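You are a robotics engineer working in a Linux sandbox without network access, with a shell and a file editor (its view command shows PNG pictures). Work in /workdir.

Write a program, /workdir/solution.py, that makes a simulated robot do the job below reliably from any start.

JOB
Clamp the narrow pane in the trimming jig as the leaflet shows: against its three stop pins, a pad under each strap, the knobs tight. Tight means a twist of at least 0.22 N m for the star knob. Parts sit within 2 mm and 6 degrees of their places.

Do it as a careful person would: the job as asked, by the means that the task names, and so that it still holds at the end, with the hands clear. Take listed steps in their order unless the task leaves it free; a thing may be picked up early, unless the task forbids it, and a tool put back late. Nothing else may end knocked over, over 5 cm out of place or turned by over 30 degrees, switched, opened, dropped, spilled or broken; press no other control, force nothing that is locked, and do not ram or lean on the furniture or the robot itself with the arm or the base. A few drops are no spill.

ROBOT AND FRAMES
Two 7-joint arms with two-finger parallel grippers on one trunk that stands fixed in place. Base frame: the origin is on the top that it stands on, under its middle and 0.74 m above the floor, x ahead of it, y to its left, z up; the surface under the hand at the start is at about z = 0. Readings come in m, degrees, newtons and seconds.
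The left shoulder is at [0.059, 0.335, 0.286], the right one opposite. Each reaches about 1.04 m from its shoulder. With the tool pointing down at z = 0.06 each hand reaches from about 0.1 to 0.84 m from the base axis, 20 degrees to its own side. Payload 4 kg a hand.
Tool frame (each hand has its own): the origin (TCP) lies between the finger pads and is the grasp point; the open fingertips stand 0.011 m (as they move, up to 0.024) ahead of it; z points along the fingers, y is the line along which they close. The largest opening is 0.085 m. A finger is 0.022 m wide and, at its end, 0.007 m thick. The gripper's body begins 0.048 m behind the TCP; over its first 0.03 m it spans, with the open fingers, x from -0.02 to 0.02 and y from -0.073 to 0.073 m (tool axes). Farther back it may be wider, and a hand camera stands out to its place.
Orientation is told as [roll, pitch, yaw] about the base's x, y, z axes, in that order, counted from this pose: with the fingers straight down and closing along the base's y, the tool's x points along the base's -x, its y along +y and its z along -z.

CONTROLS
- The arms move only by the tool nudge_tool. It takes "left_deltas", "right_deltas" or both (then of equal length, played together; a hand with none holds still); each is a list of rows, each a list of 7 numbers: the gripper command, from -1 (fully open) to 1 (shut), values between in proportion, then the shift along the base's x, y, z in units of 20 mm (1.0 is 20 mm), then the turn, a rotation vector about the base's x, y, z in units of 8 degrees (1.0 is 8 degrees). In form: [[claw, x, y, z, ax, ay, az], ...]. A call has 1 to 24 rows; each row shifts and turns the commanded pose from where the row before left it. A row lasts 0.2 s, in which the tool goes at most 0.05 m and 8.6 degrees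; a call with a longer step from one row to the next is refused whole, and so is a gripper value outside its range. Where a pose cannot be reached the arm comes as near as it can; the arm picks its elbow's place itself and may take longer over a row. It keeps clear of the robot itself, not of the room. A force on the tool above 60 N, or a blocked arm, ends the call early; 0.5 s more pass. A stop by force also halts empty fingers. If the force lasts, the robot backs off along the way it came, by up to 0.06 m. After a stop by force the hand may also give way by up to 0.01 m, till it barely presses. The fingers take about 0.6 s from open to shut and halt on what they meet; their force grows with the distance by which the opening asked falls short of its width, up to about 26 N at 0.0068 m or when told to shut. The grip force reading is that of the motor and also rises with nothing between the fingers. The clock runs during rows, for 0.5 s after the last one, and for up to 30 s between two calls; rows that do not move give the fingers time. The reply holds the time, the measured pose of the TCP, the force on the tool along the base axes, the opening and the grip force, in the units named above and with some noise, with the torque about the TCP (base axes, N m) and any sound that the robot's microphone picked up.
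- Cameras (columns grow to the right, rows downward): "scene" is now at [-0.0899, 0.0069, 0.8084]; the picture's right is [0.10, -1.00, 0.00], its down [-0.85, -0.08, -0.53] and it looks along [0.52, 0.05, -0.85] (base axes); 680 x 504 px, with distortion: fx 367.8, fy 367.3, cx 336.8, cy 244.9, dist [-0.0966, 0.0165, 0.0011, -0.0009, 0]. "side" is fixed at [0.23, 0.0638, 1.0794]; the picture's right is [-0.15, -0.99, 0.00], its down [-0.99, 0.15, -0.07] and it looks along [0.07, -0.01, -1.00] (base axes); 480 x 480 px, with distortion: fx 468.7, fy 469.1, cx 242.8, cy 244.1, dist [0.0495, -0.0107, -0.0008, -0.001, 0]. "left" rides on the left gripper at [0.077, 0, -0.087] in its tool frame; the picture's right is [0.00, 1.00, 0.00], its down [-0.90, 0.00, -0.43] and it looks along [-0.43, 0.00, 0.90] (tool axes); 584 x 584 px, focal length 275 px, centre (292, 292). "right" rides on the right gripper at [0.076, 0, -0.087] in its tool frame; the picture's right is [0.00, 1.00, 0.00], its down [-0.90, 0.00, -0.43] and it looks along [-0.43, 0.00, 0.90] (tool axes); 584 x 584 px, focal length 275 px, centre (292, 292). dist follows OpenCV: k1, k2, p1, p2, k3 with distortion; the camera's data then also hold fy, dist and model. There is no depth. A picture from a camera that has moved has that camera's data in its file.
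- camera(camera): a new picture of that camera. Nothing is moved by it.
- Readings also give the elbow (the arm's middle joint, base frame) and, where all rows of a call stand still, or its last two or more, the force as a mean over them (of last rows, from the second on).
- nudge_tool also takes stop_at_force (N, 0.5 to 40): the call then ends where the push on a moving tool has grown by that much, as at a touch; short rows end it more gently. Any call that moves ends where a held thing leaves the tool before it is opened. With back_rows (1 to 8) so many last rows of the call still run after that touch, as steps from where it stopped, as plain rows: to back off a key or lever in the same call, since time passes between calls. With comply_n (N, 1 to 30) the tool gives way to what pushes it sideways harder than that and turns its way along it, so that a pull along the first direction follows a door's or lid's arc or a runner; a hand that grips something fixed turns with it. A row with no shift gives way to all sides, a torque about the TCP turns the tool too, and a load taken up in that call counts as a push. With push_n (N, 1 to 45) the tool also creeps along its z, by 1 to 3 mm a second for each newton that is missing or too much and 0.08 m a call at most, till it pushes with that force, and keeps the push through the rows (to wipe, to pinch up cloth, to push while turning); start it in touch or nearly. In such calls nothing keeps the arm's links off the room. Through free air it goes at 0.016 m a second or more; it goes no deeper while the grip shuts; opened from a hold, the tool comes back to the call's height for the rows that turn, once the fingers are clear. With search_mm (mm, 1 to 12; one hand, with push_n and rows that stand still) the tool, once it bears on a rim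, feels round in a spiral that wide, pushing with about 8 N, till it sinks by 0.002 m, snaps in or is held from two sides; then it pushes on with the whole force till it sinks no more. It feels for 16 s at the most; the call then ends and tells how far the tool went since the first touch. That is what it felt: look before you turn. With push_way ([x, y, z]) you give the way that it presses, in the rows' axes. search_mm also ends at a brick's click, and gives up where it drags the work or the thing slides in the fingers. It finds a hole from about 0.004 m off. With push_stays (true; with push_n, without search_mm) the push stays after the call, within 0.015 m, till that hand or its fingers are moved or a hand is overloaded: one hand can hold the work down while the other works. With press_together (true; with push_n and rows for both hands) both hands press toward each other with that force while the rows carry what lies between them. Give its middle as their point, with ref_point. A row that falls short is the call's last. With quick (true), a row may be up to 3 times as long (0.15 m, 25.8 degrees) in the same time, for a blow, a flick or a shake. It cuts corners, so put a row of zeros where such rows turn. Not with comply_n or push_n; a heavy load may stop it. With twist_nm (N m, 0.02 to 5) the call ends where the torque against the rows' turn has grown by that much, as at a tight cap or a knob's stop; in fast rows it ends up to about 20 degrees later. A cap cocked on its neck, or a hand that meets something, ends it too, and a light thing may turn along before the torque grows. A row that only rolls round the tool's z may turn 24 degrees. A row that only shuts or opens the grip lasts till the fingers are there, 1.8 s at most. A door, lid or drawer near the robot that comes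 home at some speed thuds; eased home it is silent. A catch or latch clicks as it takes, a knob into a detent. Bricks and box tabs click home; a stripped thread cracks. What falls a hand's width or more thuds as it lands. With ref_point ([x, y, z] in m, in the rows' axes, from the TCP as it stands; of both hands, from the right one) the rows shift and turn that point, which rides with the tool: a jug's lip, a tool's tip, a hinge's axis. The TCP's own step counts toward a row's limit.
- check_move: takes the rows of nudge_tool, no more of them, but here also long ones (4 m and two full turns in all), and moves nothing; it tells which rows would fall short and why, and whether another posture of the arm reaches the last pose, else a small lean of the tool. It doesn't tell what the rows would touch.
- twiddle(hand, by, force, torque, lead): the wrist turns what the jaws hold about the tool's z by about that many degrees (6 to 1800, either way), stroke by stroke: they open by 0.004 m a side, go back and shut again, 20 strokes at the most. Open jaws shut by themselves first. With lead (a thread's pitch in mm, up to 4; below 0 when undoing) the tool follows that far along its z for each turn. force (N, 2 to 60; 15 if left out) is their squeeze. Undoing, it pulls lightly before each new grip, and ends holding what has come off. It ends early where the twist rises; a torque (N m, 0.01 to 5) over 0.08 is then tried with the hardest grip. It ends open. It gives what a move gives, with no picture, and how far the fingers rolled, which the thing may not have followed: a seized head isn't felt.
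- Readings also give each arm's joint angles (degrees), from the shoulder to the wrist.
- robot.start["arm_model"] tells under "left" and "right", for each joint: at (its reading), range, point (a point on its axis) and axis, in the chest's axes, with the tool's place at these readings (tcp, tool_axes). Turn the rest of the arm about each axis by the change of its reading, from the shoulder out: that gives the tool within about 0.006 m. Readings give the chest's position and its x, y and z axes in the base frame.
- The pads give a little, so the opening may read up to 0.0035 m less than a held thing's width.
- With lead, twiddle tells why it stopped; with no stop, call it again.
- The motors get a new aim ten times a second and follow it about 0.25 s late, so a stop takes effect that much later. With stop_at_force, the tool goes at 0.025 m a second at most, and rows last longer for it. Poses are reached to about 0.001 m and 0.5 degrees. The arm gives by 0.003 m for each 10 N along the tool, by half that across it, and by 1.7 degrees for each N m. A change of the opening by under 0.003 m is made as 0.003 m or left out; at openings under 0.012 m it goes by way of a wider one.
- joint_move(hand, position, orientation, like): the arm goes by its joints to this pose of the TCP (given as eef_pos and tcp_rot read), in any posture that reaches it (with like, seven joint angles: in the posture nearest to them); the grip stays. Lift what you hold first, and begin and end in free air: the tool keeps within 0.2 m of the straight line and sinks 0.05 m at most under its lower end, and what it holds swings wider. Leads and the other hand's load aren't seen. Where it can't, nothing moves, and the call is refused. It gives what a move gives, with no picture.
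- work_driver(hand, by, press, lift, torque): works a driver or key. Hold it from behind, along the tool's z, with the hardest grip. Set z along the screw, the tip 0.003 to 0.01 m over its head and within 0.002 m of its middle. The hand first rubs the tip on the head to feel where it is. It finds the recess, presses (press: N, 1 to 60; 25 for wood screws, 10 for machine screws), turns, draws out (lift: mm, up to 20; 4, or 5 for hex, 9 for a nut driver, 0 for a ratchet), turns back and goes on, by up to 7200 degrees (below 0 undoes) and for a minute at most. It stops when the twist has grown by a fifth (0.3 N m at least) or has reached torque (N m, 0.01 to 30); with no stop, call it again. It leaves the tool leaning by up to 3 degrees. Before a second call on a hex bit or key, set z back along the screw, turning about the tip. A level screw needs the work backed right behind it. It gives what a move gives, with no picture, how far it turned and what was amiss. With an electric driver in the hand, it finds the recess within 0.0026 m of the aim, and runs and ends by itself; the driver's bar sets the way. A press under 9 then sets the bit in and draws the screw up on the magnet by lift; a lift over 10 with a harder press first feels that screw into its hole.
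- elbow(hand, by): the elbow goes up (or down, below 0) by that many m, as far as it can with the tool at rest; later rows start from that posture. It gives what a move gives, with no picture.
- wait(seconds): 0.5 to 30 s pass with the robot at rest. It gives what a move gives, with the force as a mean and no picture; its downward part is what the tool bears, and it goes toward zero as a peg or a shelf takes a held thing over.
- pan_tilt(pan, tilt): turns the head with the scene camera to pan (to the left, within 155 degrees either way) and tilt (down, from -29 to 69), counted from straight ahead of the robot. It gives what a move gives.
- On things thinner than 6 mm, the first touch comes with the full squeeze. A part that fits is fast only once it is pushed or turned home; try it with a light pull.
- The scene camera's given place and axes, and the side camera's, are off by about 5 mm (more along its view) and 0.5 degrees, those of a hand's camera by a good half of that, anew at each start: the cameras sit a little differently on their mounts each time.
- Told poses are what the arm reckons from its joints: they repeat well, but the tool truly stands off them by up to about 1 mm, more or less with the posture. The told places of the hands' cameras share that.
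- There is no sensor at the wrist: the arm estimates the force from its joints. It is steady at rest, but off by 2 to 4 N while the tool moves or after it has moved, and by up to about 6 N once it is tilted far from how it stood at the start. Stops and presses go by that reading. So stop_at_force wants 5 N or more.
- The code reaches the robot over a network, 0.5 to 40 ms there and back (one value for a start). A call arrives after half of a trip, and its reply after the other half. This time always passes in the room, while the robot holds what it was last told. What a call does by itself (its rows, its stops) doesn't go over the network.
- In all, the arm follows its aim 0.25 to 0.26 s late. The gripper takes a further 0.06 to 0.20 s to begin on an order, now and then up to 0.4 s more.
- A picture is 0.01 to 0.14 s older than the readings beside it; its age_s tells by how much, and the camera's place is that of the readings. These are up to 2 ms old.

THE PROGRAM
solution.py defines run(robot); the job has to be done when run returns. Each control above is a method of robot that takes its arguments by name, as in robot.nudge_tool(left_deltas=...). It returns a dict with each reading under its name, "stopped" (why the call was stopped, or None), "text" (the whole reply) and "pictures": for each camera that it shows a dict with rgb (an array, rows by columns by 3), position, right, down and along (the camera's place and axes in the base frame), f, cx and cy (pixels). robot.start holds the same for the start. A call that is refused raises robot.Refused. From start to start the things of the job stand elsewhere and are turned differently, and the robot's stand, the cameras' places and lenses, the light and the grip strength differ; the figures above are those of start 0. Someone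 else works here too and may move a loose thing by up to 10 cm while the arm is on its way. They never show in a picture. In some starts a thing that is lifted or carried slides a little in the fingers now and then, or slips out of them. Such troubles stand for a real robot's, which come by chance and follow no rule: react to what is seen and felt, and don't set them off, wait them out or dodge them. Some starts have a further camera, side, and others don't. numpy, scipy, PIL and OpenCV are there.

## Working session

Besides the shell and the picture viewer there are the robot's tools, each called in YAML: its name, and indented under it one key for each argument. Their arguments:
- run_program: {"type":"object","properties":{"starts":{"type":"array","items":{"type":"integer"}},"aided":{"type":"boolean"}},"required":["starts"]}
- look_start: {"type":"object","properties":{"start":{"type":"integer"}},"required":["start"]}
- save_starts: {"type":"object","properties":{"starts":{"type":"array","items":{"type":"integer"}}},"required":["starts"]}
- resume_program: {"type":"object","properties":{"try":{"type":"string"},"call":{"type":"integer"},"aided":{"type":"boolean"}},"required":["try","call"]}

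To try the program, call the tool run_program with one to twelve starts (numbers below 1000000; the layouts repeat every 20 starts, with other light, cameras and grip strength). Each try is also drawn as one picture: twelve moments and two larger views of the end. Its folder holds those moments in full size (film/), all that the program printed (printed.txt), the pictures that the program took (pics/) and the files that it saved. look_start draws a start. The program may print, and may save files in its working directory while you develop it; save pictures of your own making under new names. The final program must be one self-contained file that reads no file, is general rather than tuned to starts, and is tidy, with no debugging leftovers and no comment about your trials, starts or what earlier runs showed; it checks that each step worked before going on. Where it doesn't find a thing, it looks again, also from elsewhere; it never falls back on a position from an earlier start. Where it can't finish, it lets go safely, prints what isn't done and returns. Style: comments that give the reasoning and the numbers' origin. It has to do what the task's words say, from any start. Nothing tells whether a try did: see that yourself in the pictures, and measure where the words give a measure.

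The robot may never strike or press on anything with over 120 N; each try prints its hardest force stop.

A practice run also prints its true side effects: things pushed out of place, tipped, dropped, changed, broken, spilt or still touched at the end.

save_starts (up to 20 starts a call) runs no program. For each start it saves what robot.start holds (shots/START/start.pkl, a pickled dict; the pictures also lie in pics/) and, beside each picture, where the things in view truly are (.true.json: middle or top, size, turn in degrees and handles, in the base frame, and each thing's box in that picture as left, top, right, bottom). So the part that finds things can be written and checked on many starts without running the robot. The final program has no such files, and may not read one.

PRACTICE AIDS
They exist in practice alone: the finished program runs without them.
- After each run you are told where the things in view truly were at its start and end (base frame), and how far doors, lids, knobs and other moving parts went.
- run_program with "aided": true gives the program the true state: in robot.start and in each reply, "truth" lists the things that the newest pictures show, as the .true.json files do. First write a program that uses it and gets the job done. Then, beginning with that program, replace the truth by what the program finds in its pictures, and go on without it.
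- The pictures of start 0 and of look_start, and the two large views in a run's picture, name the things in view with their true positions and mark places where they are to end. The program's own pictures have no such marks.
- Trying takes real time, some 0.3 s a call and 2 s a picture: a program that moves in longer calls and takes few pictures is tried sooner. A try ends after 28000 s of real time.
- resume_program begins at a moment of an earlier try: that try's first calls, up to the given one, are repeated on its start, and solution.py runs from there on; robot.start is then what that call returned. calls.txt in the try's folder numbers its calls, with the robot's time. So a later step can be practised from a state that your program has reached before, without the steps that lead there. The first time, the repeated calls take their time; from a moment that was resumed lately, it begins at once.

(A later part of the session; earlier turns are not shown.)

```bash
cd /workdir; sed -n 150,300p all.txt | grep -v "leaflet\|tape" | awk '{print}' | sed 's/\[0\.[0-9]*, 0\.[0-9]*, 0\.[0-9]*\] //; s/{}//' | cut -c1-90 | paste - - - | sed 's/  */ /g'; ls pics | head
```

```text
 ('narrow framed pane', (0.22, 0.289, 0.005)) 87.0 0 [0.0, 0.011] 	 ('pin block', (0.405, 0.27, 0.01)) -90.0 0 [0.0, 0.02] 	 ('plywood pad', (0.296, -0.186, 0.006)) -154.0 0 [0.0, 0.012] 
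 ('plywood pad', (0.371, -0.22, 0.006)) 20.0 0 [0.0, 0.012] 	 ('short clamp strap', (0.458, -0.301, 0.006)) 116.0 0 [0.0, 0.012] 	 ('short clamp strap', (0.496, -0.213, 0.006)) 123.0 0 [0.0, 0.012] 
 ('star knob', (0.256, -0.393, 0.011)) 93.0 0 [0.0, 0.022] 	 ('star knob', (0.451, -0.414, 0.011)) 166.0 0 [0.0, 0.022] 	 ('stop pin', (0.446, 0.161, 0.017)) -119.0 0 [0.0, 0.034] 
 ('stop pin', (0.497, 0.205, 0.017)) -141.0 0 [0.0, 0.034] 	 ('stop pin', (0.513, 0.352, 0.017)) 50.0 0 [0.0, 0.034] 	== 12 ['scene', 'right', 'left', 'side'] [0.4092, -0.21, 0.3394] [-7.5, 62.6] [-0.0001, 0.
 ('narrow framed pane', (0.264, 0.254, 0.005)) -61.0 0 [0.0, 0.011] 	 ('pin block', (0.396, 0.278, 0.01)) -100.0 0 [0.0, 0.02] 	 ('plywood pad', (0.21, -0.308, 0.006)) -165.0 0 [0.0, 0.012] 
 ('plywood pad', (0.221, -0.111, 0.006)) 159.0 0 [0.0, 0.012] 	 ('short clamp strap', (0.286, -0.22, 0.006)) -101.0 0 [0.0, 0.012] 	 ('short clamp strap', (0.37, -0.195, 0.006)) -6.0 0 [0.0, 0.012] 
 ('star knob', (0.233, -0.377, 0.011)) -34.0 0 [0.0, 0.022] 	 ('star knob', (0.409, -0.342, 0.011)) -82.0 0 [0.0, 0.022] 	 ('stop pin', (0.396, 0.278, 0.023)) -100.0 0 [0.006, 0.04] 
 ('stop pin', (0.491, 0.244, 0.017)) -160.0 0 [0.0, 0.034] 	 ('stop pin', (0.567, 0.281, 0.017)) -41.0 0 [0.0, 0.034] 	== 13 ['scene', 'right', 'left', 'side'] [0.4529, -0.081, 0.3548] [0.3969, -0.4856, 0.3273
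 ('narrow framed pane', (0.165, -0.007, 0.005)) 148.0 0 [0.0, 0.011] 	 ('pin block', (0.355, 0.07, 0.01)) -90.0 0 [0.0, 0.02] 	 ('plywood pad', (0.186, -0.375, 0.006)) 66.0 0 [0.0, 0.012] 
 ('plywood pad', (0.327, -0.49, 0.006)) -3.0 0 [0.0, 0.012] 	 ('short clamp strap', (0.35, -0.412, 0.006)) 175.0 0 [0.0, 0.012] 	 ('short clamp strap', (0.433, -0.324, 0.006)) -45.0 0 [0.0, 0.012] 
 ('star knob', (0.171, -0.528, 0.011)) -121.0 0 [0.0, 0.022] 	 ('star knob', (0.466, -0.55, 0.011)) -167.0 0 [0.0, 0.022] 	 ('stop pin', (0.284, 0.024, 0.017)) -118.0 0 [0.0, 0.034] 
 ('stop pin', (0.45, -0.044, 0.017)) 51.0 0 [0.0, 0.034] 	 ('stop pin', (0.459, 0.111, 0.017)) -40.0 0 [0.0, 0.034] 	== 14 ['scene', 'right', 'left', 'side'] [0.4237, -0.1793, 0.3466] [-13.1, 68.8] [-0.0001,
 ('narrow framed pane', (0.274, 0.234, 0.005)) -142.0 0 [0.0, 0.011] 	 ('pin block', (0.405, 0.27, 0.01)) -90.0 0 [0.0, 0.02] 	 ('plywood pad', (0.141, -0.142, 0.006)) 136.0 0 [0.0, 0.012] 
 ('plywood pad', (0.235, -0.15, 0.006)) -38.0 0 [0.0, 0.012] 	 ('short clamp strap', (0.419, -0.25, 0.006)) -101.0 0 [0.0, 0.012] 	 ('short clamp strap', (0.453, -0.189, 0.006)) 74.0 0 [0.0, 0.012] 
 ('star knob', (0.208, -0.331, 0.011)) 19.0 0 [0.0, 0.022] 	 ('star knob', (0.35, -0.331, 0.011)) -74.0 0 [0.0, 0.022] 	 ('stop pin', (0.472, 0.273, 0.017)) -139.0 0 [0.0, 0.034] 
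 ('stop pin', (0.486, 0.114, 0.017)) 136.0 0 [0.0, 0.034] 	 ('stop pin', (0.515, 0.331, 0.017)) 160.0 0 [0.0, 0.034] 	== 15 ['scene', 'right', 'left', 'side'] [0.3618, -0.2839, 0.3626] [-9.3, 62.5] [0.0001, -
 ('narrow framed pane', (0.206, 0.236, 0.005)) 140.0 0 [0.0, 0.011] 	 ('pin block', (0.405, 0.17, 0.01)) -90.0 0 [0.0, 0.02] 	 ('plywood pad', (0.214, -0.214, 0.006)) 26.0 0 [0.0, 0.012] 
 ('plywood pad', (0.426, -0.422, 0.006)) 154.0 0 [0.0, 0.012] 	 ('short clamp strap', (0.456, -0.346, 0.006)) -111.0 0 [0.0, 0.012] 	 ('short clamp strap', (0.511, -0.264, 0.006)) -100.0 0 [0.0, 0.012] 
 ('star knob', (0.212, -0.348, 0.011)) 133.0 0 [0.0, 0.022] 	 ('star knob', (0.474, -0.499, 0.011)) 151.0 0 [0.0, 0.022] 	 ('stop pin', (0.336, 0.284, 0.017)) 177.0 0 [0.0, 0.034] 
 ('stop pin', (0.378, 0.067, 0.017)) 50.0 0 [0.0, 0.034] 	 ('stop pin', (0.381, 0.328, 0.017)) -137.0 0 [0.0, 0.034] 	== 16 ['scene', 'right', 'left', 'side'] [0.492, -0.2309, 0.2863] [0.0, 66.7] [0.0001, -0.
 ('narrow framed pane', (0.2, 0.174, 0.005)) -77.0 0 [0.0, 0.011] 	 ('pin block', (0.405, 0.27, 0.01)) -90.0 0 [0.0, 0.02] 	 ('plywood pad', (0.069, -0.107, 0.006)) 38.0 0 [0.0, 0.012] 
 ('plywood pad', (0.233, -0.115, 0.006)) 7.0 0 [0.0, 0.012] 	 ('short clamp strap', (0.375, -0.142, 0.006)) -93.0 0 [0.0, 0.012] 	 ('short clamp strap', (0.387, -0.192, 0.006)) -95.0 0 [0.0, 0.012] 
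 ('star knob', (0.335, -0.247, 0.011)) -63.0 0 [0.0, 0.022] 	 ('star knob', (0.401, -0.412, 0.011)) -113.0 0 [0.0, 0.022] 	 ('stop pin', (0.334, 0.252, 0.017)) -57.0 0 [0.0, 0.034] 
 ('stop pin', (0.491, 0.27, 0.017)) -134.0 0 [0.0, 0.034] 	 ('stop pin', (0.502, 0.052, 0.017)) 141.0 0 [0.0, 0.034] 	== 17 ['scene', 'right', 'left', 'side'] [0.3575, -0.289, 0.3622] [-2.0, 68.8] [-0.0001, -
 ('narrow framed pane', (0.159, 0.02, 0.005)) -75.0 0 [0.0, 0.011] 	 ('pin block', (0.405, 0.17, 0.01)) -90.0 0 [0.0, 0.02] 	 ('plywood pad', (0.187, -0.192, 0.006)) -96.0 0 [0.0, 0.012] 
 ('plywood pad', (0.26, -0.357, 0.006)) 157.0 0 [0.0, 0.012] 	 ('short clamp strap', (0.397, -0.288, 0.006)) -149.0 0 [0.0, 0.012] 	 ('short clamp strap', (0.476, -0.294, 0.006)) 16.0 0 [0.0, 0.012] 
 ('star knob', (0.189, -0.322, 0.011)) -101.0 0 [0.0, 0.022] 	 ('star knob', (0.268, -0.457, 0.011)) 120.0 0 [0.0, 0.022] 	 ('stop pin', (0.317, 0.109, 0.017)) -150.0 0 [0.0, 0.034] 
 ('stop pin', (0.507, 0.044, 0.017)) -150.0 0 [0.0, 0.034] 	 ('stop pin', (0.512, 0.227, 0.017)) 61.0 0 [0.0, 0.034] 	== 18 ['scene', 'right', 'left', 'side'] [0.4511, -0.0895, 0.2932] [-9.5, 62.5] [-0.0, -0.
 ('narrow framed pane', (0.232, 0.238, 0.005)) -118.0 0 [0.0, 0.011] 	 ('pin block', (0.39, 0.406, 0.01)) -98.0 0 [0.0, 0.02] 	 ('plywood pad', (0.178, 0.028, 0.006)) -54.0 0 [0.0, 0.012] 
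 ('plywood pad', (0.198, -0.127, 0.006)) -144.0 0 [0.0, 0.012] 	 ('short clamp strap', (0.404, -0.12, 0.006)) -102.0 0 [0.0, 0.012] 	 ('short clamp strap', (0.433, -0.209, 0.006)) -132.0 0 [0.0, 0.012] 
 ('star knob', (0.105, -0.218, 0.011)) 179.0 0 [0.0, 0.022] 	 ('star knob', (0.283, -0.321, 0.011)) -151.0 0 [0.0, 0.022] 	 ('stop pin', (0.329, 0.311, 0.017)) -129.0 0 [0.0, 0.034] 
 ('stop pin', (0.39, 0.406, 0.023)) -98.0 0 [0.006, 0.04] 	 ('stop pin', (0.581, 0.34, 0.017)) 45.0 0 [0.0, 0.034] 	== 19 ['scene', 'right', 'left', 'side'] [0.5415, -0.0475, 0.2999] [0.4307, -0.5139, 0.363
 ('narrow framed pane', (0.216, -0.004, 0.005)) 158.0 0 [0.0, 0.011] 	 ('pin block', (0.405, 0.02, 0.01)) -90.0 0 [0.0, 0.02] 	 ('plywood pad', (0.187, -0.365, 0.006)) -11.0 0 [0.0, 0.012] 
 ('plywood pad', (0.264, -0.417, 0.006)) -133.0 0 [0.0, 0.012] 	 ('short clamp strap', (0.381, -0.484, 0.006)) 104.0 0 [0.0, 0.012] 	 ('short clamp strap', (0.395, -0.64, 0.006)) -177.0 0 [0.0, 0.012] 
 ('star knob', (0.166, -0.529, 0.011)) 79.0 0 [0.0, 0.022] 	 ('star knob', (0.314, -0.631, 0.011)) 38.0 0 [0.0, 0.022] 	 ('stop pin', (0.36, -0.083, 0.017)) -104.0 0 [0.0, 0.034] 
 ('stop pin', (0.467, 0.045, 0.017)) -152.0 0 [0.0, 0.034] 	 ('stop pin', (0.469, -0.09, 0.017)) -128.0 0 [0.0, 0.034] 	dict_keys(['stopped', 'text', 't', 'left_eef_pos', 'left_tcp_rot', 'left_wrist_force', 'le
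{'stopped': None, 'text': 't: 0.0\nleft_eef_pos: [0.5415, -0.0475, 0.2999]\nleft_tcp_rot: 		
m1.png
m2.png
sc0.png
sc1.png
sc2.png
sc3.png
sc4.png
```

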